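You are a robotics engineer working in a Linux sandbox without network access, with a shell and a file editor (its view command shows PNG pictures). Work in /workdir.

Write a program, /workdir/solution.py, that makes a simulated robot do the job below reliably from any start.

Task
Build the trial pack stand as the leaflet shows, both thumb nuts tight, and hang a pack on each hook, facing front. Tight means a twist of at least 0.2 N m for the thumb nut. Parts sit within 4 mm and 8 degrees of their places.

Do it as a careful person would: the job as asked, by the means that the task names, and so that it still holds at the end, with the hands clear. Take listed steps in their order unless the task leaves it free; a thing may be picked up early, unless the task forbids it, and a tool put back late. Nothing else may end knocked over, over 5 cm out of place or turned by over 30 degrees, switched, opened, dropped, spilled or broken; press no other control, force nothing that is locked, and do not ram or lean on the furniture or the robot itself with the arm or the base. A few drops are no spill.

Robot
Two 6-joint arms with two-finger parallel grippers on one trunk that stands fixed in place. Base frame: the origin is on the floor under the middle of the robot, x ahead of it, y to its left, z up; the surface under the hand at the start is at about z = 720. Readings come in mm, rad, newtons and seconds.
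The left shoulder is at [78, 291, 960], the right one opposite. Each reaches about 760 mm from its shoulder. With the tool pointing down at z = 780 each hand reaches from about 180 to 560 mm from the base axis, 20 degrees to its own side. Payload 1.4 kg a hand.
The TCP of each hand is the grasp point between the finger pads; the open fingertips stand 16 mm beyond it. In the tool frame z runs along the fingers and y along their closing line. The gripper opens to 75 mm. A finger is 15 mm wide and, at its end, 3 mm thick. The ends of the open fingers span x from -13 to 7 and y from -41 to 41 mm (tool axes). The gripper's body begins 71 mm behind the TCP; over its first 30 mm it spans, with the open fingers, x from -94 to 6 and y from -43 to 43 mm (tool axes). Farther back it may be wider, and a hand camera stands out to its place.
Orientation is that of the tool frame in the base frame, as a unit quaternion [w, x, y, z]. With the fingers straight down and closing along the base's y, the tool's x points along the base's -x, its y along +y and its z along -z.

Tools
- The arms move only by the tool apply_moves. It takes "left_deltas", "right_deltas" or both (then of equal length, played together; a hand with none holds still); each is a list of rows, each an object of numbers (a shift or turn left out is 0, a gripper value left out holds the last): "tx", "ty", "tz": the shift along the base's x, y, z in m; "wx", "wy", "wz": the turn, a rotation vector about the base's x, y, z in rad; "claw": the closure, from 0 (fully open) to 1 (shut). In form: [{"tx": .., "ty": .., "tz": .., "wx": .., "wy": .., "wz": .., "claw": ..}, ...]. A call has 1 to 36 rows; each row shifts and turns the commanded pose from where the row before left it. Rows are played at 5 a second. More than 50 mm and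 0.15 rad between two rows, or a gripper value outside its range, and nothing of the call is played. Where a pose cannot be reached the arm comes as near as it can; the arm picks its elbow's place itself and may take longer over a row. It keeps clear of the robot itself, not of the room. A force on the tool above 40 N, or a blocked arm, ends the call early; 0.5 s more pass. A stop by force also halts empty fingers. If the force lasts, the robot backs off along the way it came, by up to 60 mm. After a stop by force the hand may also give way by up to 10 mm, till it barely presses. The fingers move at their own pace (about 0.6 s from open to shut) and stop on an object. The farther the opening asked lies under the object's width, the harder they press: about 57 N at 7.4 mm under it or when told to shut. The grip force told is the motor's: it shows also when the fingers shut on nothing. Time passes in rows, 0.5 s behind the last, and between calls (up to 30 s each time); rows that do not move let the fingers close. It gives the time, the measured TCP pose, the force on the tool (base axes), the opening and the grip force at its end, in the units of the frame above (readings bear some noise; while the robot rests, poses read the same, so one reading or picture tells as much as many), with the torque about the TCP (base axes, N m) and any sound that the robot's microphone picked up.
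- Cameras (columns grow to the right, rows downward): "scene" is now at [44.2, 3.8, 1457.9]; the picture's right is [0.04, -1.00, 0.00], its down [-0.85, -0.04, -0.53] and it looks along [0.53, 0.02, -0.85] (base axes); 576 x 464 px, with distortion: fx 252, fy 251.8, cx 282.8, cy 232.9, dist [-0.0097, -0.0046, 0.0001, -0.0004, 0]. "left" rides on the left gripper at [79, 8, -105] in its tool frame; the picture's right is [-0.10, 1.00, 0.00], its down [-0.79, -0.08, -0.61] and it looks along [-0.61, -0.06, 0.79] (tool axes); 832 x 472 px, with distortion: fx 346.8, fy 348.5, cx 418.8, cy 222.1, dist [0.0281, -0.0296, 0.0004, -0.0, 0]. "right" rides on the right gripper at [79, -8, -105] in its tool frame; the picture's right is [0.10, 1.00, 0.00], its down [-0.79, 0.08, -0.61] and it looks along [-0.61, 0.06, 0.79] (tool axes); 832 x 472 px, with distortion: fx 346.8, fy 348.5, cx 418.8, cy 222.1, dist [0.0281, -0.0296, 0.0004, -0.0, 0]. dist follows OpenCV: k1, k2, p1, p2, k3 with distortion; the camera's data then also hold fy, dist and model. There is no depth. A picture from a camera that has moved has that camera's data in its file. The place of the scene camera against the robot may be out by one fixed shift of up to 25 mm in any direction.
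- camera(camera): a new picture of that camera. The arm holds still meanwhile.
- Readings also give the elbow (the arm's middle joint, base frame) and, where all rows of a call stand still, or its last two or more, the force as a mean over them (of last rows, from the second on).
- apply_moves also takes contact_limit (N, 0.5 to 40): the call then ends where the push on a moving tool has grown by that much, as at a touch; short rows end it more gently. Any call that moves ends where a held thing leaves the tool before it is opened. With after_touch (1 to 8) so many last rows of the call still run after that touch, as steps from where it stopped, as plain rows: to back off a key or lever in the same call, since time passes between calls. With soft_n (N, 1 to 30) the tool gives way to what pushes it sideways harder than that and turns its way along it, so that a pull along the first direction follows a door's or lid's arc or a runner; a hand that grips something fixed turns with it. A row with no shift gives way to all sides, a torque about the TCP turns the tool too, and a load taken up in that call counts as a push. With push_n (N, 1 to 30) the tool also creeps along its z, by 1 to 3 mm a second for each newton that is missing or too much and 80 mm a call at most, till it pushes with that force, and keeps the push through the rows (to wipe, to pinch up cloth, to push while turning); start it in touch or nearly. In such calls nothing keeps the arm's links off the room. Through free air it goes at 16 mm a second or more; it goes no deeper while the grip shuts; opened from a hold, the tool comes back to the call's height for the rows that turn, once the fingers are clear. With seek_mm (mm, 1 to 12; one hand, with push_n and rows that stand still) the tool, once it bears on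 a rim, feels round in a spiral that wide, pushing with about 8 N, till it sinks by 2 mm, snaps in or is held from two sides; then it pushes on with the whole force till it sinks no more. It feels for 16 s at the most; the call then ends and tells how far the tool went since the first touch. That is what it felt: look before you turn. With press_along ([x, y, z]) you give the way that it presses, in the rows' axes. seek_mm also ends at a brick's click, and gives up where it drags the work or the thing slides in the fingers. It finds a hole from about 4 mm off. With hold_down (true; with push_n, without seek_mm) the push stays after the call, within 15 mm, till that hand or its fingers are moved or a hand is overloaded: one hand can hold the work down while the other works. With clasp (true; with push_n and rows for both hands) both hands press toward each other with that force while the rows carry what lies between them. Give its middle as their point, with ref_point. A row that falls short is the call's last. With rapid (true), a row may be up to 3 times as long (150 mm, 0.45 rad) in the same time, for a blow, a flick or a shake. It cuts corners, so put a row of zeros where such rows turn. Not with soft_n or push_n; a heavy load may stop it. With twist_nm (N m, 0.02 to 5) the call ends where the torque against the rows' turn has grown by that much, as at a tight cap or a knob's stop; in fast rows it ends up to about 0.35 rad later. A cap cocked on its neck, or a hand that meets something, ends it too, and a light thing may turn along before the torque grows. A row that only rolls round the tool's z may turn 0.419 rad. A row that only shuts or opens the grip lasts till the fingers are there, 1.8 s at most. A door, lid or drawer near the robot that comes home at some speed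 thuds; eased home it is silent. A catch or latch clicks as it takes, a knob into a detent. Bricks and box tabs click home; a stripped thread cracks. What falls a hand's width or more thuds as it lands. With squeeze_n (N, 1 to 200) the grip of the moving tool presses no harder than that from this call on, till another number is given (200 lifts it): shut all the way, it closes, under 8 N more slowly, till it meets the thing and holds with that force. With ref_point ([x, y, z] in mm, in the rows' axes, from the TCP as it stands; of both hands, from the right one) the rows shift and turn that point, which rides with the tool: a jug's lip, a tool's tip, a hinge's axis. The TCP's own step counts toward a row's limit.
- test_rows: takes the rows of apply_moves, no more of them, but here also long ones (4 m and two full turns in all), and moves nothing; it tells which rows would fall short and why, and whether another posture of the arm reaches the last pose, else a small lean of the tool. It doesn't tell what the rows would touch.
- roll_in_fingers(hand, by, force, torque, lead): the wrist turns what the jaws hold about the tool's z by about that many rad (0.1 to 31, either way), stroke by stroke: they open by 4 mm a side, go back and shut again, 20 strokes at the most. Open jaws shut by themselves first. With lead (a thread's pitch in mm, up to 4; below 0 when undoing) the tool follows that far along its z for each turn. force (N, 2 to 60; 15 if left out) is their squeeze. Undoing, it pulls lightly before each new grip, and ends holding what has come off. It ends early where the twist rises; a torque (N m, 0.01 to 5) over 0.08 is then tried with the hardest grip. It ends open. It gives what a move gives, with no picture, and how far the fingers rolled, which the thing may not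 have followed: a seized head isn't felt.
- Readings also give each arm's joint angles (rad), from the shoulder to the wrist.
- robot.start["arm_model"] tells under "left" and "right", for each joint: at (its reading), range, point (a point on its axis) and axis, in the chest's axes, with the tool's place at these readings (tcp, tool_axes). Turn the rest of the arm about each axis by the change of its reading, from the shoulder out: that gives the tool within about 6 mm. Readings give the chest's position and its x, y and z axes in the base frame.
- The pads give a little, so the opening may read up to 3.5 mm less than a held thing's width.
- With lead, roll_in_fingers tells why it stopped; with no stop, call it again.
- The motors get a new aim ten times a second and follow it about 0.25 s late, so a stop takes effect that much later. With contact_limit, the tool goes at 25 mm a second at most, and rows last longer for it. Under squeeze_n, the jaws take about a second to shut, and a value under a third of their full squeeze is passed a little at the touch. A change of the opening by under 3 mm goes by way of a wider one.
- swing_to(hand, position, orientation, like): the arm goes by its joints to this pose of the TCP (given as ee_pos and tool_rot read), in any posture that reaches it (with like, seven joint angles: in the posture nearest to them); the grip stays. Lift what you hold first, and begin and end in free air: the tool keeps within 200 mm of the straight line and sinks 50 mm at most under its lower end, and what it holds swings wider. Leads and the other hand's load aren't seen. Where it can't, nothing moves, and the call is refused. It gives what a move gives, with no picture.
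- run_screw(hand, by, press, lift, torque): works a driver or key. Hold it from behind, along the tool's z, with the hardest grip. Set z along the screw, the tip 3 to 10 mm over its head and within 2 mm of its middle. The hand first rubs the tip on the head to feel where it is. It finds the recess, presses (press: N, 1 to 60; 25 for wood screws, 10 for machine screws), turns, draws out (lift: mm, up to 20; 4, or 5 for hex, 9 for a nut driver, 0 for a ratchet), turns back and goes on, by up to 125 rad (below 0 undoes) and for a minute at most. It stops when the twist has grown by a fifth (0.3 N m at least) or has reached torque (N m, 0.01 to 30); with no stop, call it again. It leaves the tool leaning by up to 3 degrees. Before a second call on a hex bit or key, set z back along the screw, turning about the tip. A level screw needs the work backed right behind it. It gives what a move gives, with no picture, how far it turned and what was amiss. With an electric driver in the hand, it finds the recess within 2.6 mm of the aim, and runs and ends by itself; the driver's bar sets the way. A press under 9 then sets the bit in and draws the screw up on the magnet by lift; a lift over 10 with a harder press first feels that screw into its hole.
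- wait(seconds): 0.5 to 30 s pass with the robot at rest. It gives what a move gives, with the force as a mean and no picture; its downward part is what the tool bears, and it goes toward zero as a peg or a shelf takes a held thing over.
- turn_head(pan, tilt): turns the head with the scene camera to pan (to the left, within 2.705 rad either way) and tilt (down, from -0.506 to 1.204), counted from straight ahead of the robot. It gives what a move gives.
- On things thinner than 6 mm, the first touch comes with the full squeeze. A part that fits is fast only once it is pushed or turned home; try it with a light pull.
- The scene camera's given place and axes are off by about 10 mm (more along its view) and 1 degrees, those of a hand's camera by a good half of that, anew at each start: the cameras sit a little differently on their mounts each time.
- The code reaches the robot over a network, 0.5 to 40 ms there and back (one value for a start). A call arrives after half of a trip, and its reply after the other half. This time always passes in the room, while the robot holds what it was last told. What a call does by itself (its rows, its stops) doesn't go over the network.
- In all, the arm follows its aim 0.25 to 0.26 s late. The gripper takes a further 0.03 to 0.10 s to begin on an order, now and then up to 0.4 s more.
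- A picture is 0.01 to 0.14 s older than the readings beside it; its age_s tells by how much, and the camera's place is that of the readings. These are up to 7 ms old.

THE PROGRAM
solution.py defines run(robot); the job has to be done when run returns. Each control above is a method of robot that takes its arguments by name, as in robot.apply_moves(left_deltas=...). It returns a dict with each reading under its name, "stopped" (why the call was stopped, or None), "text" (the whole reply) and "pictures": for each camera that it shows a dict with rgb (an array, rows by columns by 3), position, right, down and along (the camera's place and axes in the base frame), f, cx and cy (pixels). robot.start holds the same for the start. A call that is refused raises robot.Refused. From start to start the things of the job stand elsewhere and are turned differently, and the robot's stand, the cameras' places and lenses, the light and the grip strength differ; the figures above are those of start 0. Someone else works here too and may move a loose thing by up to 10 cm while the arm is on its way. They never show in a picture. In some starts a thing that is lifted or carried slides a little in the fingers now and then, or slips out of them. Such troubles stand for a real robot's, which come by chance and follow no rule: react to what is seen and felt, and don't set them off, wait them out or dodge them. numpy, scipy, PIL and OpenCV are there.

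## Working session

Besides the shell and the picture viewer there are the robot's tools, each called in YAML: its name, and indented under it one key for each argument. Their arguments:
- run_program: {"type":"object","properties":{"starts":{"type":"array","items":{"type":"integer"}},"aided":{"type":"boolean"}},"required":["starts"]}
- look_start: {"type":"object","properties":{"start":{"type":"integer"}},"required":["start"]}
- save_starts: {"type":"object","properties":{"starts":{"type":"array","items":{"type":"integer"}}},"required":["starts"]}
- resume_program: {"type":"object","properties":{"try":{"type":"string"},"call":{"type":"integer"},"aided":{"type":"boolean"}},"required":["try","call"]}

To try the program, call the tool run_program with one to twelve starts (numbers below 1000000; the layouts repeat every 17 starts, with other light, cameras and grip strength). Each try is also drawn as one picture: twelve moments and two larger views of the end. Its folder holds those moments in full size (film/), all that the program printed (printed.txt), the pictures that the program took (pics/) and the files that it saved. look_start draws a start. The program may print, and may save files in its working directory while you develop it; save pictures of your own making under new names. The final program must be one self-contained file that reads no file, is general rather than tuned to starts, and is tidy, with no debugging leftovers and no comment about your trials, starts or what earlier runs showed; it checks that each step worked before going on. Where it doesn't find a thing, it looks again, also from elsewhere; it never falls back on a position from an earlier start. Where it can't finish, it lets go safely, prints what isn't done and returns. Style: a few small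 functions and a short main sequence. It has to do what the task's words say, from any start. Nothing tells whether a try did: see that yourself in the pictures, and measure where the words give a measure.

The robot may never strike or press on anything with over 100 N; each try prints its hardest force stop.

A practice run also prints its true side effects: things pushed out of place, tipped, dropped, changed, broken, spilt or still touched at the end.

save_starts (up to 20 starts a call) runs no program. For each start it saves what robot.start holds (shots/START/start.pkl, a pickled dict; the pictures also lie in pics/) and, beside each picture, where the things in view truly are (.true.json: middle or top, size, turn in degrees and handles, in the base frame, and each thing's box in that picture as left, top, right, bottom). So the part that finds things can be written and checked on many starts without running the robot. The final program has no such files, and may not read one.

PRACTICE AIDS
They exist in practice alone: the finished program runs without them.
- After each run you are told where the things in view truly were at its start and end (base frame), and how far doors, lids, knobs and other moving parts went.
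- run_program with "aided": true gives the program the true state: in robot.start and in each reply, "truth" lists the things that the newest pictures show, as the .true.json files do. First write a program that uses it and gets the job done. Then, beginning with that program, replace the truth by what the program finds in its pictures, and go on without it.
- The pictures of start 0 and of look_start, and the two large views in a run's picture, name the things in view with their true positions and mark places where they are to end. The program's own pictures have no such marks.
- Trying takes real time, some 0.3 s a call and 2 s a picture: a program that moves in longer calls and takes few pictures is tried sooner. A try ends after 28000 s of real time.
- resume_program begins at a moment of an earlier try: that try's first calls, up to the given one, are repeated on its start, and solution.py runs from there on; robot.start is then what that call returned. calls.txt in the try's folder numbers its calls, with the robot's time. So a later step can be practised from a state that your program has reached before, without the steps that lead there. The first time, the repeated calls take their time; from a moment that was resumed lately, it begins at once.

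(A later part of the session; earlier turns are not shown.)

```bash
cd /workdir/dev; cat src/g_arms.py src/h_look.py
```

```text
# ---------------------------------------------------------------- moving the arms

OTHER = {'left': 'right', 'right': 'left'}
WOBBLE = spread(0.8, 0.8, 0.8, 0.25, 0.25, 0.25)
JOINT_REACH = np.array([400, 450, 350, 240, 170, 120])
LEEWAY = 0.05
TUCKED = np.array([0, -0.3, 1.9, 1.35, 0, 0])


def read_angles(reply, hand):
    angles = np.delete(reply[hand + '_joint angles'], 2) - [0, 0, 0, 0, np.pi / 2, 0]
    pose = forward(hand, angles * np.where([1, 0, 0, 0, 1, 1], -SIDE[hand], 1))
    pose[:3, 3] = reply[hand + '_ee_pos']
    return inverse(hand, pose)


def aimed_at(point, yaw, pitch, back=0.0):
    """The pose of a tool that points at a point from some way back."""
    return shift(*point) @ rz(yaw) @ ry(-pitch) @ DOWN @ shift(0, 0, -back)


def size(step, lever=100.0):
    return np.hypot(norm(step[:3]), lever * norm(step[3:]))


def line(corners, pace):
    """Joint angles along straight lines through some corners, about pace mm apart."""
    path = []
    for start, end in zip(corners, corners[1:]):
        count = int(np.ceil(norm((end - start) * JOINT_REACH) / pace))
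        path += list(np.linspace(start, end, count + 1)[1:])
    return path


class Arms(World):
    """Moves the arms between the things on the table. Poses given to it are true ones, not read ones."""

    def __init__(self, robot):
        super().__init__()
        self.robot, self.reply = robot, robot.start
        for hand in SIDE:
            self.add(hand + ' joints', Joints(hand, read_angles(self.reply, hand)), Joints.PRIOR)
            self.add(hand, Frame(hand + ' joints', EYE), WOBBLE)
            self.openings[hand] = self.reply[hand + '_width']

    def joints(self, hand):
        return self.frames[hand + ' joints']

    def reading(self, hand):
        return forward(hand, self.joints(hand).angles)

    def angles_for(self, hand, tool):
        return self.joints(hand).reading_for(tool @ inv(self.frames[hand].local))

    def held(self, hand):
        return next((part for part in self.parts if self.frames[part].parent == hand), None)

    def read(self, reply):
        self.reply = reply
        for hand in SIDE:
            joints, angles = self.joints(hand), read_angles(reply, hand)
            kept = np.exp(-norm((angles - joints.angles) * JOINT_REACH) / 200)
            joints.angles, self.openings[hand] = angles, reply[hand + '_width']
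            joints.correct(0)
            self.fade(hand, kept, WOBBLE)
        return reply['stopped']

    def play(self, hand, steps, opening=None, pace=45.0, **options):
        """Shifts and turns the commanded pose step by step. Gives the reason if it was stopped."""
        rows = []
        for step in np.array(steps, float):
            count = int(max(norm(step[:3]) / pace, norm(step[3:]) / 0.145)) + 1
            row = dict(zip(('tx', 'ty', 'tz', 'wx', 'wy', 'wz'), map(float, np.r_[step[:3] / 1000, step[3:]] / count)))
            rows += [row if opening is None else {**row, 'claw': 1 - opening / 75}] * count
        for first in range(0, len(rows), 36):
            if self.read(self.robot.apply_moves(**{hand + '_deltas': rows[first:first + 36]}, **options)):
                return self.reply['stopped']

    def follow(self, hand, path, **options):
        """Runs through some joint angles."""
        poses = [self.reading(hand)] + [forward(hand, angles) for angles in path]
        return self.play(hand, [between(*pair) for pair in zip(poses, poses[1:])], **options)

    def miss(self, hand, goal):
        return between(self.reading(hand), forward(hand, self.angles_for(hand, goal)))

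    def glide(self, hand, goal, leg=20.0, tolerance=0.8, rounds=5, **options):
        """Goes straight to a pose, making up for friction and sag by the readings after each leg."""
        start = self.pose(hand)
        way = between(start, goal)
        for part in np.linspace(0, 1, int(size(way) / leg) + 2)[1:]:
            if part < 1 or size(way) > tolerance:
                self.insist(self.play(hand, [self.miss(hand, stepped(start, part * way))], **options))
        for _ in range(rounds):
            if size(self.miss(hand, goal)) < tolerance:
                break
            self.insist(self.play(hand, [0.7 * self.miss(hand, goal)], **options))
        return size(self.miss(hand, goal))

    @staticmethod
    def insist(stopped):
        if stopped:
            raise Setback(f'the arm was stopped: {stopped}')

    def jaws(self, hand, opening, **options):
        self.play(hand, np.zeros((2, 6)), opening, **options)

    def bodies(self, hand, opening=None):
        """What moves with a hand: shapes and their poses in the tool's frame."""
        back = inv(self.pose(hand))
        return ([(gripper_shape(round(max(opening or 0, self.openings[hand]))), EYE)]
                + [(KINDS[name].shape, back @ self.pose(name)) for name in self.family(hand)[1:]])

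    def obstacles(self, *skip):
        """The shapes and poses of all things but these and what rides on them."""
        skip = [name for thing in skip for name in self.family(thing)]
        return ([(KINDS[name].shape, self.pose(name)) for name in self.parts if name not in skip] + [(DECK, EYE)]
                + [(gripper_shape(round(self.openings[hand])), self.pose(hand)) for hand in SIDE if hand not in skip])

    def clearance(self, bodies, tool, obstacles, limit=30.0, table=True):
        """Things that are not parts are taken to be tall, and taller toward their middle."""
        for shape, offset in bodies:
            pose = tool @ offset
            dots = apply(pose, shape.dots)
            room, height = on_map(self.room, dots), dots[:, 2] - TABLE
            limit = min(limit, height.min() if table else limit,
                        np.maximum(room, (height - 100 + 1.5 * np.minimum(room, 0)) / 1.5).min())
            for other, where in obstacles:
                limit = gap(shape, pose, other, where, limit) if limit > 0 else limit
        return limit

    def elbow_room(self, hand, angles):
        """The clearance between an arm at some angles and the other one."""
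        other = limbs(OTHER[hand], self.joints(OTHER[hand]).angles)
        return norm(limbs(hand, angles)[:, None] - other, axis=2).min() - 110

    def route(self, hand, end, opening):
        """Joint angles that lead to the end clear of all things: directly, over a raised way or round about."""
        joints, bodies, obstacles = self.joints(hand), self.bodies(hand, opening), self.obstacles(hand)
        start = joints.angles
        clear = lambda angles: self.clearance(bodies, joints.true_pose(angles), obstacles, min(40, self.elbow_room(hand, angles)))
        tucked = lambda angles, share: angles + share * (TUCKED - angles) * [0, 1, 1, 1, 0, 0]
        ends = [(angles, clear(angles) - 3) for angles in (start, end)]

        def raised(angles, height):
            higher = inverse(hand, shift(0, 0, height) @ forward(hand, angles))
            return higher if leeway(higher) > LEEWAY else angles - [0, height / 400, 0, 0, 0, 0]

        def safe(angles, margin):
            needed = min(margin, *(room + 0.15 * norm((angles - near) * JOINT_REACH) for near, room in ends))
            return leeway(angles) > min(0, leeway(start)) and clear(angles) >= needed

        ways = [[]] + [[raised(start, up), raised(end, down)] for up, down in
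                       sorted(product((0, 50, 110, 180), repeat=2), key=sum)[1:]]
        ways += [[tucked(raised(start, up), share), tucked(raised(end, up), share)] for share, up in product((0.5, 1), (0, 60))]
        about = [[raised(start, CHANCE.uniform(0, 80)), raised((start + end) / 2 + CHANCE.normal(0, 0.3, 6), 120),
                  raised(end, CHANCE.uniform(0, 80))] for _ in range(40)]
        for margin, choices in ((38, ways), (22, ways + about), (10, ways + about)):
            for way in choices:
                path = line([start, *way, end], 28)
                if all(safe(path[index], margin) for index in CHANCE.permutation(len(path))):
                    return path
        raise Blocked('there is no free way for the arm')

    def travel(self, hand, goal, opening=None):
        """Goes to a pose in free air."""
        end = self.angles_for(hand, goal)
        if leeway(end) < 0:
            raise Blocked('a pose is out of reach')
        load = self.held(hand)
        path = self.route(hand, end, opening) or [end]
        self.insist(self.follow(hand, path if load else path[::-1][::2][::-1], opening=opening))
        if size(self.miss(hand, goal)) > 40:
            raise Setback('the arm fell short')

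    def park(self, *hands):
        for hand in hands:
            goal = shift(60, 300 * SIDE[hand]) @ rz(70 * SIDE[hand]) @ aimed_at((220, 0, 1000), 0, 5)
            if size(self.miss(hand, goal)) > 50:
                self.travel(hand, goal)


# ---------------------------------------------------------------- looking for things

SWEEP = [(330, 0), (250, 230), (420, -160), (450, 260), (250, -200), (550, 0), (260, 430), (220, 30), (560, 400), (560, -250)]


class Eyes(Arms):
    """Takes pictures from where they tell the most, and finds the parts in them."""

    def __init__(self, robot):
        super().__init__(robot)
        self.view, self.sure = None, set()

    def picture(self, camera):
        self.view = View(self.robot.camera(camera=camera)['pictures'][camera], camera + ' camera' * (camera in SIDE))
        return self.view

    def calibrate(self, hand):
        """Finds how a camera sits on its hand from the outline of the fingers."""
        view = View(self.robot.start['pictures'][hand], hand + ' camera')
        self.add(view.camera, Frame(hand, inv(self.reading(hand)) @ view.told), spread(5, 5, 5, 0.6, 0.6, 0.6))
        for point in SWEEP[:5]:
            fit, noise = self.fitted(view, hand)
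            if fit and fit.score > 0.74:
                return self.absorb(hand, view.camera, fit, noise)
            self.travel(hand, aimed_at((point[0], 250 * SIDE[hand], 980), 0, 10))
            view = self.picture(hand)
        raise Setback('the fingers cannot be made out')

    def look(self, hand, only=KINDS):
        """Takes in a picture from a hand and gives the parts that it shows where they were expected."""
        view = self.picture(hand)
        away = {name: norm(apply(self.relative(name, view.camera)[0], KINDS[name].shape.middle)) for name in self.parts}
        scores = self.observe_all(view, [name for name in away if name in only and away[name] < 400 + KINDS[name].shape.radius])
        seen = {name for name, score in scores.items() if (score or 0) >= SEEN}
        for name in seen:
            if scores[name] > GOOD - 0.04 and away[name] < 320 + KINDS[name].shape.radius:
                if name not in PACKS or name not in self.sure and self.read_label(view, name):
                    self.sure.add(name)
        return seen

    def read_label(self, view, name):
        """A pack's front bears its name at mid height, its back a bar code low down. Turns the model to match."""
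        pose = self.relative(name, view.camera)[0]
        eye = inv(pose)[:3, 3]
        side = EYE if eye[1] < 0 else rz(180)
        points = apply(pose @ side, [(x, -10.1, z) for z in (17.5, 38.5) for x in range(-12, 13, 2)])
        hidden = any(shape.hides(back[:3, 3], apply(back, points), grown).any() for shape, back, grown in self.screens(view, [name]))
        if hidden or abs(eye[1]) < 0.35 * norm(eye) or not view.inside(points).all():
            return False
        low, middle = view.lookup(view.image, view.project(points)).reshape(2, -1).mean(1)
        if max(low, middle) < 1.15 * min(low, middle):
            return False
        if (middle < low) != (eye[1] < 0):
            self.swap(name, rz(180))
        return True

    def viewpoints(self, hand, point, dislike, backs=(90, 150, 220), avoid=()):
        """Free poses from which a hand's camera sees a point; dislike rates the lines of sight."""
        choices = np.array(list(product(range(-165, 180, 15), (-15, 0, 15, 30, 45, 60), backs)))
        tools = np.array([aimed_at(point, *choice) @ shift(0.42 * choice[2] - 35) for choice in choices])
        angles, eyes = self.joints(hand).reading_for(tools), (tools @ self.frames[hand + ' camera'].local)[:, :3, 3]
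        costs = (dislike(unit(point - eyes)) + choices[:, 2] / 250 + 0.03 / np.maximum(leeway(angles), 0.01)
                 + norm((angles - self.joints(hand).angles) * JOINT_REACH, axis=1) / 1000)
        bodies, obstacles = self.bodies(hand, 75), self.obstacles(hand)
        for index in np.argsort(np.where(leeway(angles) > LEEWAY, costs, np.inf))[:(leeway(angles) > LEEWAY).sum()]:
            ray = np.array([eyes[index], point + 28 * unit(eyes[index] - point)])
            if (not any(shape.hides(apply(inv(pose), ray[0]), apply(inv(pose), ray[1:]))[0] for shape, pose in obstacles)
                    and self.elbow_room(hand, angles[index]) > 24
                    and self.clearance(bodies, tools[index], obstacles + list(avoid)) > 24):
                yield tools[index]

    def peer(self, hand, point, dislike=lambda sights: 2 * abs(sights[:, 2] + 0.8), **options):
        """Looks at a point from the best viewpoint that can be got to. Gives what is seen, or None."""
        for tool in islice(self.viewpoints(hand, np.array(point, float), dislike, **options), 3):
            with suppress(Blocked):
                self.travel(hand, tool, 75)
                return self.look(hand)

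    def free_hands(self, point):
        return [hand for hand in sorted(SIDE, key=lambda hand: -SIDE[hand] * point[1]) if not self.held(hand)]

    def examine(self, name):
        """Looks at a part closely, from two sides if need be. Tells whether it is there."""
        shape, sights = KINDS[name].shape, []
        self.sure.discard(name)
        for _ in range(3):
            pose = self.pose(name)
            point = apply(pose, shape.middle)
            face = pose[:3, 1] * (name in PACKS)
            dislike = lambda rays: (2 * abs(rays[:, 2] + 0.75) - 3 * abs(rays @ face)
                                    + sum(4 * np.maximum(0, rays @ sight - 0.6) for sight in sights))
            for hand in self.free_hands(point):
                self.park(OTHER[hand])
                seen = self.peer(hand, point, dislike, backs=(150, 210) if shape.radius > 100 else (90, 150, 220))
                if seen is not None:
                    sights.append(unit(point - self.pose(hand + ' camera')[:3, 3]))
                    break
            if name in self.sure or not sights or name not in (seen or ()) and len(sights) > 1:
                break
        return name in self.sure

    def spot(self, view, name, near=None):
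        """Takes a part to be where a picture shows it best."""
        found = []
        for _, pose in self.candidates(view, name, near):
            self.place(name, 'table', pose, spread(80, 80, 0.3, 0.2, 0.2, 30))
            fit = self.fitted(view, name, window(name))[0]
            found.append((fit.score if fit else 0, pose))
        self.forget(name)
        found = [(score, pose) for score, pose in found if not any(
            name == other and norm(pose[:3, 3] - place) < 15 for other, place in self.mistakes)]
        return bool(found) and self.adopt(view, name, max(found, key=lambda entry: entry[0])[1])

    def searches(self, last):
        """Pictures to search in, each with the circle to search: around the last known place, then everywhere."""
        if last is not None and self.free_hands(last):
            hand = self.free_hands(last)[0]
            if self.peer(hand, (*last[:2], TABLE), backs=(200, 260)) is not None:
                yield self.view, (*last[:2], 140)
        self.park(*SIDE)
        scene = self.picture('scene')
        yield from [(scene, None)] * 2
        for point in sorted(SWEEP, key=lambda point: 0 if last is None else norm(last[:2] - point)):
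            for hand in self.free_hands(point)[:1]:
                self.park(OTHER[hand])
                if self.peer(hand, (*point, TABLE), backs=(150, 200)) is not None:
                    yield self.view, (*point, 170)

    def locate(self, name):
        """Finds a part that is not where it was thought to be, or has not been seen yet."""
        last = self.pose(name)[:3, 3] if name in self.parts else None
        self.forget(name)
        self.sure.discard(name)
        self.mistakes = []
        for view, near in self.searches(last):
            if self.spot(view, name, near):
                if self.examine(name):
                    return
                self.mistakes.append((name, self.pose(name)[:3, 3]))
                self.forget(name)
        raise Setback(f'the {name} cannot be found')

    def find(self, name):
        """Makes sure that a part has been seen from close by."""
        if name not in self.sure and not (name in self.parts and self.examine(name)):
            self.locate(name)

    def survey(self):
        """Finds all parts from the head, then checks them, and with them the arms, from the hands."""
        self.mistakes = []
        for hand in SIDE:
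            self.calibrate(hand)
        self.park(*SIDE)
        self.read(self.robot.turn_head(pan=0.0, tilt=1.05))
        scene = self.picture('scene')
        self.put('scene', None, scene.told, spread(14, 14, 16, 1, 1, 1))
        self.spot(scene, 'base')
        if self.spot(scene, 'holder'):
            self.fill_holder()
        self.map_room(scene)
        for name in ['bar'] + NUTS + PACKS:
            self.spot(scene, name)
        for hand, yaw in product(SIDE, (20, 60)):
            self.park(OTHER[hand])
            sight = apply(rz(-yaw * SIDE[hand]), (0.65, 0, -0.75))
            self.peer(hand, self.pose('base')[:3, 3] if 'base' in self.parts else (450, 0, TABLE),
                      lambda rays: -8 * rays @ sight, backs=(150, 210))
        self.map_room(scene)
        self.find('holder')
        if POSTS[0] not in self.frames:
            self.fill_holder()
        for name in ['base'] + POSTS + HOOKS + ['bar'] + NUTS + PACKS:
            self.find(name)
        self.map_room(scene)

    def fill_holder(self):
        for name, seat in IN_HOLDER.items():
            self.place(name, 'holder', self.pose('holder') @ seat, spread(1.5, 0.7, 0.4, 1, 1, 2))
```

```bash
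cd /workdir/dev; cat src/i_plan.py src/j_hands.py
```

```text
# ---------------------------------------------------------------- planning

HOP, STANDOFF = 6.0, 65.0
NUT_REACH, ROD_ROOM = 425.0, 370.0


def vacancy(things):
    """A map of how far each place is from the footprints of some things."""
    mask = np.ones(GRID.shape[:2], np.uint8)
    for shape, pose in things:
        cv2.fillConvexPoly(mask, cv2.convexHull(cells(apply(pose, shape.corners))[:, ::-1].copy()), 0)
    return depth_in(mask)


def cheapest_way(costs, goals, direct):
    """costs holds a row for the start, some for goals and the rest for places between, and a column for each grip.
    Gives the total and the hops as (from, grip, to)."""
    rows = np.arange(len(costs))
    onward, layers, ways = np.where((rows > 0) & (rows <= goals), 0, np.inf), [], []
    for hops in range(3):
        ends = (costs + onward[:, None]).argmin(0)
        totals = costs + (costs + onward[:, None]).min(0)
        layers.insert(0, (totals.argmin(1), ends))
        place, way = 0, []
        for grips, ends in layers:
            way.append((place, grips[place], ends[grips[place]]))
            place = way[-1][2]
        ways += [(totals[0].min(), way)] if direct or hops else []
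        onward = np.where(rows > goals, totals.min(1) + HOP, np.inf)
    return min(ways, key=lambda entry: entry[0])


def awkwardness(places):
    """How badly the base, at each place (x, y, yaw), stands for turning its nuts and for hanging its packs."""
    centre, spin = places[..., 0] + 1j * places[..., 1], np.exp(1j * places[..., 2] * DEG)
    cost = (np.angle(spin * 1j) / (25 * DEG)) ** 2
    for side in SIDE.values():
        stud = centre + spin * complex(-side * SOCKET_X, SOCKET_Y)
        tip = centre + spin * complex(-side * HOOK_PITCH, SOCKET_Y + ROD_TIP[1])
        cost += np.maximum(0, (abs(stud - complex(60, 300 * side)) - NUT_REACH) / 12) ** 2
        cost += np.maximum(0, (ROD_ROOM - tip.real) / 15) ** 2
    return cost


def flat(pose):
    return np.array([pose[0, 3], pose[1, 3], np.arctan2(pose[1, 0], pose[0, 0]) / DEG])


def on_table(place):
    return shift(place[0], place[1], TABLE) @ rz(place[2])


class Planner(Eyes):
    """Chooses hands, grips, places to put things aside and the way of the base."""

    def resting_places(self, name, keep_clear):
        kind = KINDS[name]
        free = np.minimum(self.floor + 5, vacancy(self.obstacles(name, *SIDE) + keep_clear))
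        spots = CHANCE.permutation(GRID[(free > 25) & (GRID[..., 0] < 580) & (np.abs(GRID[..., 1] - 80) < 400)])[:5000]
        places = (shift(*spot) @ rz(CHANCE.uniform(0, 360)) @ kind.rests[0] for spot in spots)
        return list(islice((place for place in places if on_map(free, apply(place, kind.shape.dots)).min() > 20), 250))

    def strain(self, hand, tools):
        """A cost that grows toward the joints' limits and as the arm is stretched, which makes it unsteady."""
        angles = self.joints(hand).reading_for(tools)
        slack, bend = leeway(angles), np.clip(angles[..., 2] - ELBOW_BEND, 0.1, np.pi / 2)
        return np.where(slack > LEEWAY, 0.1 / np.maximum(slack, LEEWAY) + 2 / np.sin(bend) - 2, np.inf)

    def grip_costs(self, grips, places, entry=shift(0, 0, 45), standoff=STANDOFF):
        """For each place the cost of each grip with the left hand, then with the right."""
        tools = places[:, None] @ np.array([grip.pose for grip in grips])
        lowest = (tools[..., 2, :3] @ gripper_shape(round(grips[0].opening)).corners.T).min(-1) + tools[..., 2, 3]
        costs = np.where(lowest > TABLE + 1.5, [grip.cost / 2 for grip in grips], np.inf)
        stages = (tools, tools @ shift(0, 0, -standoff), entry @ tools)
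        return np.hstack([costs + np.max([self.strain(hand, stage) for stage in stages], 0) for hand in SIDE])

    def tightness(self, name, grip, place, obstacles):
        """A cost that grows as the open hand comes near other things on its way to a grip."""
        bodies, own = [(gripper_shape(round(grip.opening)), EYE)], KINDS[name].shape
        room = 9.0
        for back in (0, 20, 40, STANDOFF):
            tool = place @ grip.pose @ shift(0, 0, -back)
            room = self.clearance(bodies, tool, obstacles, room, table=False)
            if room < 1.5 or gap(bodies[0][0], tool, own, place, 2) < 1.5:
                return np.inf
        return (9 - room) / 3

    def plan(self, name, goals, entry, keep_clear=None):
        """The first hop of the cheapest way for a part to one of its goals, which it enters from the pose entry.
        With keep_clear the part is only put aside. Gives the hand, the grip, the pose and whether that is a goal."""
        grips, obstacles = KINDS[name].grips, self.obstacles(name, *SIDE)
        places = np.array([self.pose(name), *goals, *self.resting_places(name, keep_clear or [])])
        costs = self.grip_costs(grips, places)
        checked = np.zeros(costs.shape, bool)
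        costs[1:len(goals) + 1] = self.grip_costs(grips, np.array(goals), entry, 25) + [0 if grip.fits else np.inf for grip in grips * 2]
        for _ in range(1500):
            total, way = cheapest_way(costs, len(goals), keep_clear is None)
            fresh = [(row, column) for start, column, end in way for row in (start, end) if not checked[row, column]]
            if total == np.inf:
                break
            if not fresh:
                _, column, end = way[0]
                return list(SIDE)[column // len(grips)], grips[column % len(grips)], places[end], end <= len(goals)
            row, column = fresh[0]
            grip, twins = grips[column % len(grips)], [column % len(grips), column % len(grips) + len(grips)]
            if row == 0 or row > len(goals):
                costs[row, twins] += self.tightness(name, grip, places[row], obstacles + (keep_clear or []) * bool(row))
            elif keep_clear is None:
                costs[row, twins] += sum(self.tightness(name, grip, place, obstacles) for place in (places[row], entry @ places[row]))
            checked[row, twins] = True
            costs += 0.02 * ~checked
        raise Setback(f'there is no way to take the {name} to its place')

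    def base_way(self):
        """Places (x, y, yaw) along which the base can be dragged to where the whole job is within reach."""
        start, riders = flat(self.pose('base')), self.family('base') + self.family('holder')
        fixed = np.minimum(np.minimum(self.room, self.floor + 20), vacancy([(HOLDER.shape, self.pose('holder'))]))
        rim = BASE.shape.dots[BASE.shape.dots[:, 2] == 0][::2, :2] @ [1, 1j]
        loose = {name: apply(self.pose(name), KINDS[name].shape.dots[::len(KINDS[name].shape.dots) // 12])[:, :2] @ [1, 1j]
                 for name in self.parts if name not in riders}

        def ways(plans):
            corners = np.concatenate([np.broadcast_to(start, plans[:, :1].shape), plans], 1)
            return np.linspace(corners[:, :-1], corners[:, 1:], 13, axis=2)[:, :, 1:].reshape(len(plans), -1, 3)

        def costs(way):
            centre, spin = (way[..., 0] + 1j * way[..., 1])[..., None], np.exp(1j * way[..., 2:] * DEG)
            points = centre + spin * rim
            room = on_map(fixed, np.stack([points.real, points.imag], -1)).min(2)
            cost = (np.maximum(0, 22 - room) ** 2).mean(1) / 25 + (np.maximum(0, 25 - room[:, -1]) / 10) ** 2
            cost += np.abs(np.diff(points, axis=1, prepend=[[complex(*start[:2]) + np.exp(1j * start[2] * DEG) * rim]] * len(way))).max(2).sum(1) / 300
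            for name, dots in loose.items():
                local = (dots - centre) / spin
                apart = np.maximum(abs(local.real) - 140, abs(local.imag) - 60).min((1, 2))
                cost += np.clip((28 - apart) / 10, 0, 1) * (3 if name in HOOKS else 0.8)
            return cost + awkwardness(way[:, -1])

        found = []
        for yaw in [yaw for yaw in (-450, -90, 270) if abs(yaw - start[2]) < 230] * 2:
            mean, deviation = np.linspace(start, (410, 30, yaw), 4)[1:], np.tile([50.0, 60, 35], (3, 1))
            for _ in range(25):
                plans = CHANCE.normal(mean, deviation, (120, 3, 3))
                elite = plans[np.argsort(costs(ways(plans)))[:14]]
                mean, deviation = elite.mean(0), 0.5 * deviation + 0.5 * elite.std(0)
            found.append(ways(mean[None]))
        return min(found, key=lambda way: costs(way)[0])[0]

    def stroke(self, way):
        """The hand and the grip on a socket that drag the base farthest along a way, and the number of places."""
        places = np.array([self.pose('base')] + [on_table(place) for place in way])
        obstacles, best = self.obstacles('base', *SIDE), (0, None, None, 0)
        costs = self.grip_costs(BASE.grips, places)
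        reaches = np.cumprod(costs < np.inf, 0).sum(0) - 1
        merits = reaches - np.where(np.arange(len(places))[:, None] <= reaches, costs, 0).max(0)
        for column in np.argsort(-merits):
            grip, merit = BASE.grips[column % len(BASE.grips)], merits[column]
            if merit <= best[0]:
                break
            merit -= self.tightness('base', grip, places[0], self.obstacles('base', *SIDE) + self.riders('base'))
            bodies, count = [(gripper_shape(round(grip.opening)), EYE)], 0
            while merit > best[0] and count < reaches[column] and self.clearance(bodies, places[count + 1] @ grip.pose, obstacles, 9) > 8:
                count += 1
            if merit - reaches[column] + count > best[0]:
                best = (merit - reaches[column] + count, list(SIDE)[column // len(BASE.grips)], grip, count)
        if not best[3]:
            raise Setback('the base cannot be gripped')
        return best[1:]

    def riders(self, name):
        return [(KINDS[part].shape, self.pose(part)) for part in self.family(name)[1:]]


# ---------------------------------------------------------------- taking and leaving things

class Hands(Planner):
    """Takes parts up, carries them and lets them go."""

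    def grasp(self, name, hand, grip):
        """Shuts a hand on a part, looking twice on the way."""
        self.park(OTHER[hand])
        self.travel(hand, self.pose(name) @ grip.pose @ shift(0, 0, -STANDOFF), grip.opening)
        for back in (27, 0):
            if name not in self.look(hand):
                self.sure -= set(self.family(name) + [self.frames[name].parent])
                self.withdraw(hand, 40 - back)
                raise Setback(f'the {name} is not where it was')
            self.glide(hand, self.pose(name) @ grip.pose @ shift(0, 0, -back), tolerance=0.8 + back / 20)
        self.jaws(hand, 0, squeeze_n=KINDS[name].squeeze)
        if not -4.5 < self.openings[hand] - grip.width < 1.5:
            self.loosen(name, SHIFTED)
            self.sure.discard(name)
            self.let_go(hand, grip)
            raise Setback(f'the fingers did not close on the {name} as they should')

    def pick_up(self, name, hand, grip):
        self.grasp(name, hand, grip)
        pads = self.pose(hand) @ grip.centre
        askew = untwist(inv(pads) @ self.pose(name) @ grip.pose @ grip.centre)
        pose = pads @ twist(askew * [1, 0, 1, 0, 1, 0]) @ inv(grip.pose @ grip.centre)
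        self.place(name, hand, pose, spread(1.2, 0.3, 1.2, 0.7, 2, 0.7), pads)
        self.grips[hand] = grip
        self.glide(hand, shift(0, 0, 45) @ self.pose(hand), leg=16, rounds=0)
        self.check_load(hand)

    def allow_slide(self, hand, shifted, turned, sunk):
        """Allows for a part having shifted, turned and sunk between the pads, by some mm and degrees."""
        name, pads = self.held(hand), self.pose(hand) @ self.grips[hand].centre
        down = sunk * np.r_[pads[2, :3] * [1, 0, 1], 0, 0, 0]
        self.loosen(name, spread(shifted, shifted / 10, shifted, turned / 10, turned, turned / 10) + np.outer(down, down), pads)

    def check_load(self, hand):
        """Looks at a part in the hand."""
        name, grip = self.held(hand), self.grips[hand]
        for amount in (1, 2, 3):
            self.allow_slide(hand, amount, 3 * amount, 6 * amount)
            if self.openings[hand] < grip.width - 4.5:
                break
            if name in self.look(hand):
                return
        self.place(name, 'table', self.pose(name), SHIFTED)
        self.sure.discard(name)
        raise Setback(f'the {name} has slipped out of the hand')

    def tool_for(self, hand, pose):
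        """Where a hand has to be for the part in it to be at a pose."""
        return pose @ inv(self.frames[self.held(hand)].local)

    def withdraw(self, hand, distance):
        self.play(hand, [np.r_[-distance * self.pose(hand)[:3, 2], 0, 0, 0]], pace=15)

    def let_go(self, hand, grip):
        self.jaws(hand, grip.opening, squeeze_n=200)
        self.withdraw(hand, 50)

    def set_down(self, hand, place):
        name = self.held(hand)
        self.travel(hand, self.tool_for(hand, shift(0, 0, 40) @ place))
        self.check_load(hand)
        resting = self.tool_for(hand, place)
        self.glide(hand, shift(0, 0, 4) @ resting, tolerance=1.2)
        self.play(hand, [[0, 0, -5.5, 0, 0, 0]], pace=3)
        self.place(name, 'table', place, spread(3, 3, 0.3, 0.2, 0.2, 3))
        self.let_go(hand, self.grips[hand])
        if name not in self.look(hand):
            self.sure.discard(name)
            raise Setback(f'the {name} is not where it was put')

    def fetch(self, name, seat, entry):
        """Takes a part so that it can be fitted at its seat, putting it down and taking it anew if need be."""
        for _ in range(4):
            self.find(name)
            hand, grip, place, last = self.plan(name, [seat @ twin for twin in KINDS[name].twins], seat @ entry @ inv(seat))
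            self.pick_up(name, hand, grip)
            if last:
                self.swap(name, inv(place) @ seat)
                return hand
            self.set_down(hand, place)
        raise Setback(f'the {name} cannot be gripped as it has to be')

    def put_aside(self, name, goals, keep_clear):
        self.find(name)
        hand, grip, place, _ = self.plan(name, goals, EYE, keep_clear)
        self.pick_up(name, hand, grip)
        self.set_down(hand, place)

    def drag_base(self, way):
        """Drags the base along a way by one of its sockets, watching how it twists between the fingers."""
        hand, grip, count = self.stroke(way)
        self.grasp('base', hand, grip)
        offset = inv(on_table(flat(self.pose('base')))) @ self.pose(hand)
        led = lambda: on_table(flat(self.pose(hand) @ inv(offset)))
        for place in way[:count][::-1][::4][::-1]:
            lag = inv(led()) @ on_table(flat(self.pose('base')))
            stopped = self.play(hand, [self.miss(hand, shift(0, 0, 1) @ on_table(place) @ inv(lag) @ offset)], pace=12)
            self.place('base', 'table', led() @ lag, spread(2, 2, 0.5, 0.3, 0.3, 3), shift(*self.pose(hand)[:3, 3]))
            if stopped or 'base' not in self.look(hand):
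                break
        self.loosen('base', SHIFTED)
        self.let_go(hand, grip)
        self.sure.discard('base')
        self.find('base')
        return way[count:] if norm((flat(self.pose('base')) - way[count - 1])[:2]) < 20 else []
```

```bash
cd /workdir/dev; cat src/k_fit.py src/l_job.py tail.py script.py; cat lg ed.py lib.py ovs.py
```

```text
# ---------------------------------------------------------------- fitting parts together

SEATS = {**{name: ('base', shift(x, SOCKET_Y, SOCKET_FLOOR)) for name, x in zip(POSTS, (-SOCKET_X, SOCKET_X))},
         'bar': ('base', shift(0, SOCKET_Y, SOCKET_FLOOR + SHOULDER)),
         **{name: (post, shift(0, 0, SHOULDER + BAR_HEIGHT)) for name, post in zip(NUTS, POSTS)},
         **{name: ('bar', shift(x, 0, BAR_HEIGHT)) for name, x in zip(HOOKS, (-HOOK_PITCH, 0, HOOK_PITCH))},
         **{name: (hook, shift(0, -30, ROD_Z + 3.3 - HOLE_TOP)) for name, hook in zip(PACKS, HOOKS)}}
ASIDE = [(0, 0), (0, 0), (0, 0), (1, 0), (-1, 0), (0, 1), (0, -1), (0, 0), (1, 1), (-1, -1), (1, -1), (-1, 1)]

# A point of a held part, the point of another part that it has to meet, and how the held part leans meanwhile.
Mate = namedtuple('Mate', 'name point target mouth lean', defaults=[EYE])


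def finished(name, base):
    """The pose that a part has in the finished stand."""
    return base if name == 'base' else finished(SEATS[name][0], base) @ SEATS[name][1]


def seated(name):
    return Mate(name, (0, 0, 0), SEATS[name][0], SEATS[name][1][:3, 3])


class Fitter(Hands):
    """Leads a held part into its seat while the other hand's camera watches."""

    def seat(self, name):
        return self.pose(SEATS[name][0]) @ SEATS[name][1]

    def offset(self, name):
        return inv(self.seat(name)) @ self.pose(name)

    def apart(self, mate):
        """Where the held point is against the one it has to meet, in the seat's axes."""
        way = apply(self.pose(mate.name), mate.point) - apply(self.pose(mate.target), mate.mouth)
        return way @ self.seat(mate.name)[:3, :3]

    def doubt(self, mate):
        """The level direction in which a mate is least well known, and the deviation in it."""
        carry = self.pose(mate.name)[:2, :3] @ adjoint(shift(*-np.array(mate.point)))[:3]
        variances, directions = np.linalg.eigh(carry @ self.relative(mate.name, mate.target)[1] @ carry.T)
        return np.r_[directions[:, 1], 0], np.sqrt(variances[1])

    def bring(self, name, entry):
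        """Gets a part and holds it at an offset from its seat."""
        hand = self.fetch(name, self.seat(name), entry)
        self.travel(hand, self.tool_for(hand, self.seat(name) @ shift(0, 0, 15) @ entry))
        self.check_load(hand)
        return hand

    def watch(self, hand, mate):
        """Has the other hand look at a mate from the side, across the direction that is least well known."""
        gripper, witness = gripper_shape(round(self.grips[hand].opening)), OTHER[hand]
        avoid = [(gripper, self.tool_for(hand, self.seat(mate.name)) @ shift(0, 0, -back)) for back in (0, 50)]
        before = np.inf
        for _ in range(3):
            point, (axis, deviation) = apply(self.pose(mate.target), mate.mouth), self.doubt(mate)
            if self.watched == mate[:4] and not 0.6 < deviation < 0.85 * before:
                return
            before = deviation if self.watched else np.inf
            self.allow_slide(hand, *((0.05, 0.15) if self.watched else (2.5, 1.5)), 6)
            seen = self.peer(witness, point, lambda rays: 3 * abs(rays[:, 2] + 0.4) + 5 * (rays @ axis) ** 2,
                             backs=(50, 80, 120, 170), avoid=avoid)
            if seen is None:
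                raise Setback(f'the seat of the {mate.name} cannot be looked at')
            if mate.name not in seen:
                self.check_load(hand)
            self.watched = mate[:4]

    def glance(self, hand, askew=0.1, both=True):
        """Takes in a picture from the watching hand and one from the holding hand."""
        name = self.held(hand)
        stand = ['base', 'bar', *POSTS, name, SEATS[name][0]]
        self.allow_slide(hand, askew, 3 * askew, 2)
        if name not in self.look(OTHER[hand], stand):
            self.check_load(hand)
        elif both:
            self.look(hand, stand)

    def steer(self, hand, mate, way, gain, **options):
        """Moves the held point by a way in the seat's axes, and turns the part about it if it is well out of line."""
        seat, point = self.seat(mate.name), apply(self.pose(mate.name), mate.point)
        askew = between(self.pose(mate.name), seat @ mate.lean)[3:]
        askew *= gain * max(0, 1 - 0.6 * DEG / norm(askew))
        goal = shift(*point + seat[:3, :3] @ way) @ twist(np.r_[0, 0, 0, askew]) @ shift(*-point) @ self.pose(hand)
        self.insist(self.play(hand, [self.miss(hand, goal)], **options))

    def sink(self, hand, mate, height, aside=(0, 0), gain=0.5, press=7.0):
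        """Lowers the held point to a height in even steps, which keep the joints' friction steady.
        Ends early when the hand trails its command by press mm; gives how far it trails."""
        behind = 0.0
        while (apart := self.apart(mate))[2] > height + 1.5 and behind < press:
            self.steer(hand, mate, np.r_[gain * (aside - apart[:2]), -3.5], gain)
            behind += 3.5 + self.apart(mate)[2] - apart[2]
        return max(0, behind)

    def engage(self, hand, mate, lift=18.0):
        """Gets the held point past the mouth. If it bears on a rim instead, the hand lifts it and tries again."""
        for aside in ASIDE:
            self.watch(hand, mate)
            self.sink(hand, mate, 6, aside, gain=0.7, press=20)
            self.glance(hand)
            behind = self.sink(hand, mate, -7, aside)
            self.glance(hand, 0.4, both=False)
            if self.apart(mate)[2] < -3.5:
                return
            if mate.target in POSTS:
                self.loosen(mate.target, spread(0, 0, 0, 0.5, 0.5, 0))
            self.steer(hand, mate, (*aside, lift + behind) - self.apart(mate), 1, pace=8)
            self.glance(hand, 0.3)
        raise Setback(f'the {mate.name} does not go into its seat')

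    def release(self, hand, play):
        """Lets a part go in its seat, where it has some play, and looks at it from both hands."""
        name = self.held(hand)
        self.place(name, SEATS[name][0], self.seat(name), play, self.seat(name))
        self.let_go(hand, self.grips[hand])
        self.watched = None
        return name in self.look(hand) | self.look(OTHER[hand])

    def fit_post(self, name):
        hand = self.bring(name, shift(0, 0, 42))
        self.engage(hand, seated(name)._replace(mouth=(*SEATS[name][1][:2, 3], SOCKET_TOP + 1)))
        self.sink(hand, seated(name), 3)
        self.release(hand, spread(0.4, 0.4, 6, 0.7, 0.7, 1.5))
        self.park(OTHER[hand])

    def fit_bar(self):
        """Sets one eye over its stud, then the other."""
        hand = self.bring('bar', shift(0, 0, 42))
        checkpoint(self, 'bar above')
        eyes = [Mate('bar', (x, 0, 0), post, (0, 0, STUD_TOP)) for x, post in zip((-SOCKET_X, SOCKET_X), POSTS)]
        eyes.sort(key=lambda eye: -norm(apply(self.frames['bar'].local, eye.point)))
        for _ in range(4):
            waiting = [eye for eye in eyes if self.apart(eye)[2] > -2.5]
            if waiting:
                lean = ry(np.sign(waiting[0].point[0]) * (4 if waiting == eyes else -3))
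                self.engage(hand, waiting[0]._replace(lean=lean), 18 if waiting == eyes else 8)
        self.sink(hand, seated('bar'), 2, gain=0.7)
        self.glance(hand)
        self.release(hand, spread(2, 2, 3, 1.5, 1, 1))
        self.park(OTHER[hand])


# ---------------------------------------------------------------- the job

class Job(Fitter):
    def __init__(self, robot):
        super().__init__(robot)
        self.grips, self.watched = {}, None

    def set_base(self):
        """Brings the base to where both arms can work on it, after clearing its way."""
        self.find('base')
        for tolerance in (3, 3, 5, 8):
            now = awkwardness(flat(self.pose('base')))
            way = self.base_way() if now > tolerance else None
            if way is None or now < awkwardness(way[-1]) + tolerance:
                return
            swept = [(BASE.shape, on_table(place)) for place in way[::-2]]
            stand = [(KINDS[name].shape, finished(name, swept[0][1])) for name in POSTS]
            for name in ['bar'] + NUTS + PACKS + HOOKS:
                near = on_map(vacancy(swept), apply(self.pose(name), KINDS[name].shape.dots)).min() < 16
                if near and self.frames[name].parent == 'table':
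                    self.put_aside(name, [finished(name, swept[0][1]) @ twin for twin in KINDS[name].twins], swept[::2] + stand)
            while len(way):
                way = self.drag_base(way)
        raise Setback('the base has not got to its place')


# ======== development tail
import pickle as _pk, time as _tm, os as _os, sys as _sys, traceback as _tb
exec(open('/workdir/dev/dbg.py').read())
np.set_printoptions(precision=1,suppress=True,linewidth=220)
_LOG=open('log.txt','w',buffering=1);_T0=_tm.time()
def log(*a): print(*a,file=_LOG)
class Proxy:
    def __init__(s,r): s.r=r;s.n=0;s.start=r.start;s.Refused=r.Refused;s.truth={};s.last=r.start
    def __getattr__(s,k):
        f=getattr(s.r,k)
        def g(**kw):
            o=f(**kw);s.n+=1
            if k=='test_rows': s.n-=1;return o
            if k=='camera':
                if 'truth' in o: s.truth=o['truth']
                s.pic=o['pictures'][kw['camera']];return o
            s.last=o;h='left' if 'left_deltas' in kw or kw.get('hand')=='left' else 'right'
            rows=kw.get(h+'_deltas',[]);d=[sum(r.get(a,0) for r in rows)*(1000 if a[0]=='t' else 57.3) for a in('tx','ty','tz','wx','wy','wz')]
            log(f"    #{s.n} {k[:5]} {h[0]} n{len(rows)} {np.array(d)}",{a:b for a,b in kw.items() if 'deltas' not in a and a!='hand'} or '',o.get(h+'_ee_pos'),'F',o.get(h+'_ft_force'),'w',o.get(h+'_width'),o.get(h+'_grasp_force'),o.get('stopped') or '',*[f'{a}={b}' for a,b in o.items() if 'sound' in a or 'heard' in a])
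            if k in('roll_in_fingers',) or 'seek_mm' in kw or 'twist_nm' in kw: log('     ',{a:b for a,b in o.items() if a not in s.start})
            return o
        return g
def _wrap(cls,name,show=None):
    f=getattr(cls,name)
    def g(self,*a,**k):
        log(f'{_tm.time()-_T0:.0f}s #{self.robot.n} {name}',*[x if isinstance(x,str) else f'grip(p{x.pitch} w{x.width} b{x.centre[2,3]:.0f})' if isinstance(x,Grip) else x[:3,3] if getattr(x,'shape',0)==(4,4) else '' for x in a])
        try: r=f(self,*a,**k)
        except Setback as e:
            if not getattr(e,'told',0): log('  !!',name,e);e.told=1
            raise
        if show: log('   ->',show(r))
        return r
    setattr(cls,name,g)
for _c,_ns in ((Arms,'travel'),(Eyes,'examine locate survey'),(Planner,'plan base_way'),(Fitter,'bring watch engage release'),(Hands,'grasp check_load set_down fetch put_aside drag_base let_go')):
    for _n in _ns.split(): _wrap(_c,_n)
_gl=Fitter.glance
def _glance(self,hand,*a,**k): _gl(self,hand,*a,**k);_mate(self,'GLANCE')
Fitter.glance=_glance
def _mate(self,tag):
    m=getattr(self,'_m',None)
    if m: log('  ',tag,self.apart(m),untwist(self.offset(m.name))[3:]/DEG,'sd %.2f'%self.doubt(m)[1],*([terr(self,m.name,m.target)] if tag!=' step' and self.robot.truth else []))
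_st=Fitter.steer;_wa=Fitter.watch;_pe=Eyes.peer
def _steer(self,hand,mate,*a,**k): self._m=mate;_st(self,hand,mate,*a,**k);_mate(self,' step')
def _watch(self,hand,mate,*a,**k): self._m=mate;_wa(self,hand,mate,*a,**k)
def _peer(self,hand,point,*a,**k):
    r=_pe(self,hand,point,*a,**k)
    if r is not None:
        d=point-self.pose(hand+' camera')[:3,3];log('   ray az %.0f el %.0f d %.0f'%(np.arctan2(d[1],d[0])/DEG,np.arcsin(d[2]/norm(d))/DEG,norm(d)))
        if self.held(OTHER[hand]): _mate(self,'WATCH')
    return r
Fitter.steer=_steer;Fitter.watch=_watch;Eyes.peer=_peer
_wrap(Fitter,'sink',lambda r:round(r,1));_wrap(Eyes,'spot',str);_wrap(Arms,'glide',lambda r:round(r,2))
_oa=World.observe_all
def _observe_all(self,view,names):
    sc=_oa(self,view,names);n=self.robot.n
    log(f'   #{n} {view.camera}',' '.join(f"{k.split()[0][:3]}{k.split()[-1][0]}:{'-' if v is None else int(v*100)}" for k,v in sc.items()))
    cv2.imwrite(f'ov_{n:04d}.jpg',overlay(self,view,list(sc),scores=sc)[...,::-1],[1,88])
    return sc
World.observe_all=_observe_all
def checkpoint(job,tag):
    d=dict(job.__dict__);p=d.pop('robot');d['reply']={k:v for k,v in d['reply'].items() if k!='pictures'};d['view']=d['_m']=d['watched']=None
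    fr={k:(type(f).__name__,f.__dict__) for k,f in d.pop('frames').items()};gr={h:g.__dict__ for h,g in d.pop('grips').items()}
    _pk.dump((p.n,d,fr,gr),open(f'ck_{p.n:04d}.pkl','wb'));log(f'==== checkpoint {tag} call {p.n}')
def restore(job,f):
    n,d,fr,gr=_pk.load(open(f,'rb'));job.__dict__.update(d);job.robot.n=n;job.frames={}
    for k,(t,dd) in fr.items(): o=object.__new__(globals()[t]);o.__dict__.update(dd);job.frames[k]=o
    for h,dd in gr.items(): o=object.__new__(Grip);o.__dict__.update(dd);job.grips[h]=o
    job.read(job.robot.start)
def rel(job,name): log('REL',name,untwist(job.offset(name))*[1,1,1,57.3,57.3,57.3],'sd',np.sqrt(np.diag(job.relative(name,SEATS[name][0])[1]))*[1,1,1,57.3,57.3,57.3])
def state(job):
    for n in job.parts: T=job.pose(n);log(f'  {n:12s} on {job.frames[n].parent:10s}',apply(T,KINDS[n].shape.middle),round(yaw_of(T),1),'tilt',round(np.degrees(np.arccos(min(1,T[2,2]))),1),n in job.sure)
def run(robot):
    job=Job(Proxy(robot))
    try: exec(open('/workdir/dev/script.py').read(),{**globals(),'job':job,'robot':job.robot})
    except Exception as e: log(_tb.format_exc());print('FAILED',repr(e))
    state(job);print('calls',job.robot.n,'time',round(_tm.time()-_T0))
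def cmp(job,*names):
    TN={'stand base':['base'],'parts holder':['holder'],'crossbar':['bar'],'thumb nut':NUTS,'stand post':POSTS,'display hook':HOOKS,'vitamin d pack':PACKS[:1],'probiotic pack':PACKS[1:2],'melatonin pack':PACKS[2:]}
    for n in names:
        T=job.pose(n);m=apply(T,KINDS[n].shape.middle)
        c=[t for t in job.robot.truth if n in TN.get(t['name'],[])]
        if c:
            t=min(c,key=lambda t:norm(m-t['centre']));log('   TRUE',n,t['centre'],t.get('yaw'),t.get('tilt'),'err',m-t['centre'],round(yaw_of(T),1))

_TN={'stand base':['base'],'parts holder':['holder'],'crossbar':['bar'],'thumb nut':NUTS,'stand post':POSTS,'display hook':HOOKS,'vitamin d pack':PACKS[:1],'probiotic pack':PACKS[1:2],'melatonin pack':PACKS[2:]}
def terr(job,a,b):
    e=[]
    for n in (a,b):
        m=apply(job.pose(n),KINDS[n].shape.middle);c=[t for t in job.robot.truth if n in _TN.get(t['name'],[])]
        if not c: return ''
        e.append(min((m-t['centre'] for t in c),key=norm))
    return 'ERR '+str((e[0]-e[1])@job.pose('base')[:3,:3])
restore(job,'/workdir/runs/032_start2/ck_0336.pkl')
name='first nut';hand='left'
m=job._m=Mate(name,(0,0,0),POSTS[0],(0,0,STUD_TOP))
job.park('right')
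log([k for k in job.reply if k.startswith('left')])
def sweep(z):
    c=apply(finished(POSTS[0],job.pose('base')),(0,0,z))
    A=np.array([job.angles_for(hand,aimed_at(c,yaw,0)) for yaw in range(0,360,8)])
    A=A[np.argsort(A[:,5])]
    return A[(leeway(A)>.08)&(A[:,2]>ELBOW_BEND+30*DEG)]
z=156
A=sweep(z+20);log(A[[0,-1]]/DEG,len(A))
A=A[A[:,5]>job.joints(hand).angles[5]]
job.follow(hand,A,twist_nm=.3);log('T',job.reply[hand+'_wrist_torque'],job.joints(hand).angles[5]/DEG)
job.place(name,POSTS[0],job.pose(name),spread(.3,.3,1,1,1,1))
for k in range(16):
    A=sweep(z+20.5)
    job.jaws(hand,39)
    job.follow(hand,A[::-1]);job.loosen(name,spread(0,0,.7,0,0,0));job.look(hand);cmp(job,name,'bar','base')
    z=apply(inv(job.pose(POSTS[0]))@job.pose(name),(0,0,0))[2];log('Z',round(z,2),'miss',job.miss(hand,job.joints(hand).true_pose(A[0]))[:3],job.reply['clock'])
    if z<151.5 and not globals().get('ck'): checkpoint(job,'nearly');ck=1
    job.jaws(hand,0)
    s=job.follow(hand,A[1:],twist_nm=.3);log('T',job.reply[hand+'_wrist_torque'],job.joints(hand).angles[5]/DEG)
    if s: log(job.reply['text'][-300:]);break
job.look(hand);cmp(job,name,'bar','base')
#!/bin/sh
# lg RUN [from-regex]: compact log
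grep -v '^    #[0-9]* apply\| on table \| on holder \|^  File\|~~\|^    [a-z]' /workdir/runs/$1*/log.txt | sed -n "/${2:-.}/,\$p" | sed 's/  */ /g; s/^[0-9]*s //; s/ camera//' | grep -v ' glide \|^ -> [0-9.]*$' | cut -c1-${3:-150}
def sub(f,a,b):
    f='/workdir/dev/'+(f if '/' in f or f=='tail.py' else 'src/'+f)
    s=open(f).read();assert s.count(a)==1,(f,a,s.count(a));open(f,'w').write(s.replace(a,b))
import glob as _g,os as _o
_d=_o.path.dirname(_o.path.abspath(__file__))
for _f in sorted(_g.glob(_d+'/src/*.py')): exec(compile(open(_f).read(),_f,'exec'))
exec(open(_d+'/dbg.py').read())
def offline(f):
    import pickle
    n,d,fr,gr=pickle.load(open(f,'rb'));job=object.__new__(Job);job.__dict__.update(d);job.frames={};job.grips={}
    for k,(t,dd) in fr.items(): o=object.__new__(globals()[t]);o.__dict__.update(dd);job.frames[k]=o
    for h,dd in gr.items(): o=object.__new__(Grip);o.__dict__.update(dd);job.grips[h]=o
    return job
import sys,cv2,numpy as np,glob
R=glob.glob(f'/workdir/runs/{sys.argv[1]}*')[0]
ims=[]
for a in sys.argv[2:]:
    p=a.split(':');im=cv2.imread(f'{R}/ov_{int(p[0]):04d}.jpg')
    if len(p)>1:
        x,y,s=map(float,p[1].split(','));w,h=416/s,354/s;x0=int(np.clip(x-w/2,0,832-w));y0=int(np.clip(y-h/2,0,472-h))
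        im=cv2.resize(im[y0:y0+int(h),x0:x0+int(w)],(416,354),interpolation=cv2.INTER_CUBIC)
    else: im=cv2.resize(im,(624,354),interpolation=cv2.INTER_AREA)
    cv2.putText(im,p[0],(3,14),0,.5,(0,255,255),1);ims.append(im)
rows=[[]]
for im in ims:
    if sum(i.shape[1] for i in rows[-1])+im.shape[1]>1250: rows.append([])
    rows[-1].append(im)
W=max(sum(i.shape[1] for i in r) for r in rows)
cv2.imwrite('/tmp/a.png',np.vstack([np.pad(np.hstack(r),((0,0),(0,W-sum(i.shape[1] for i in r)),(0,0))) for r in rows]))
```

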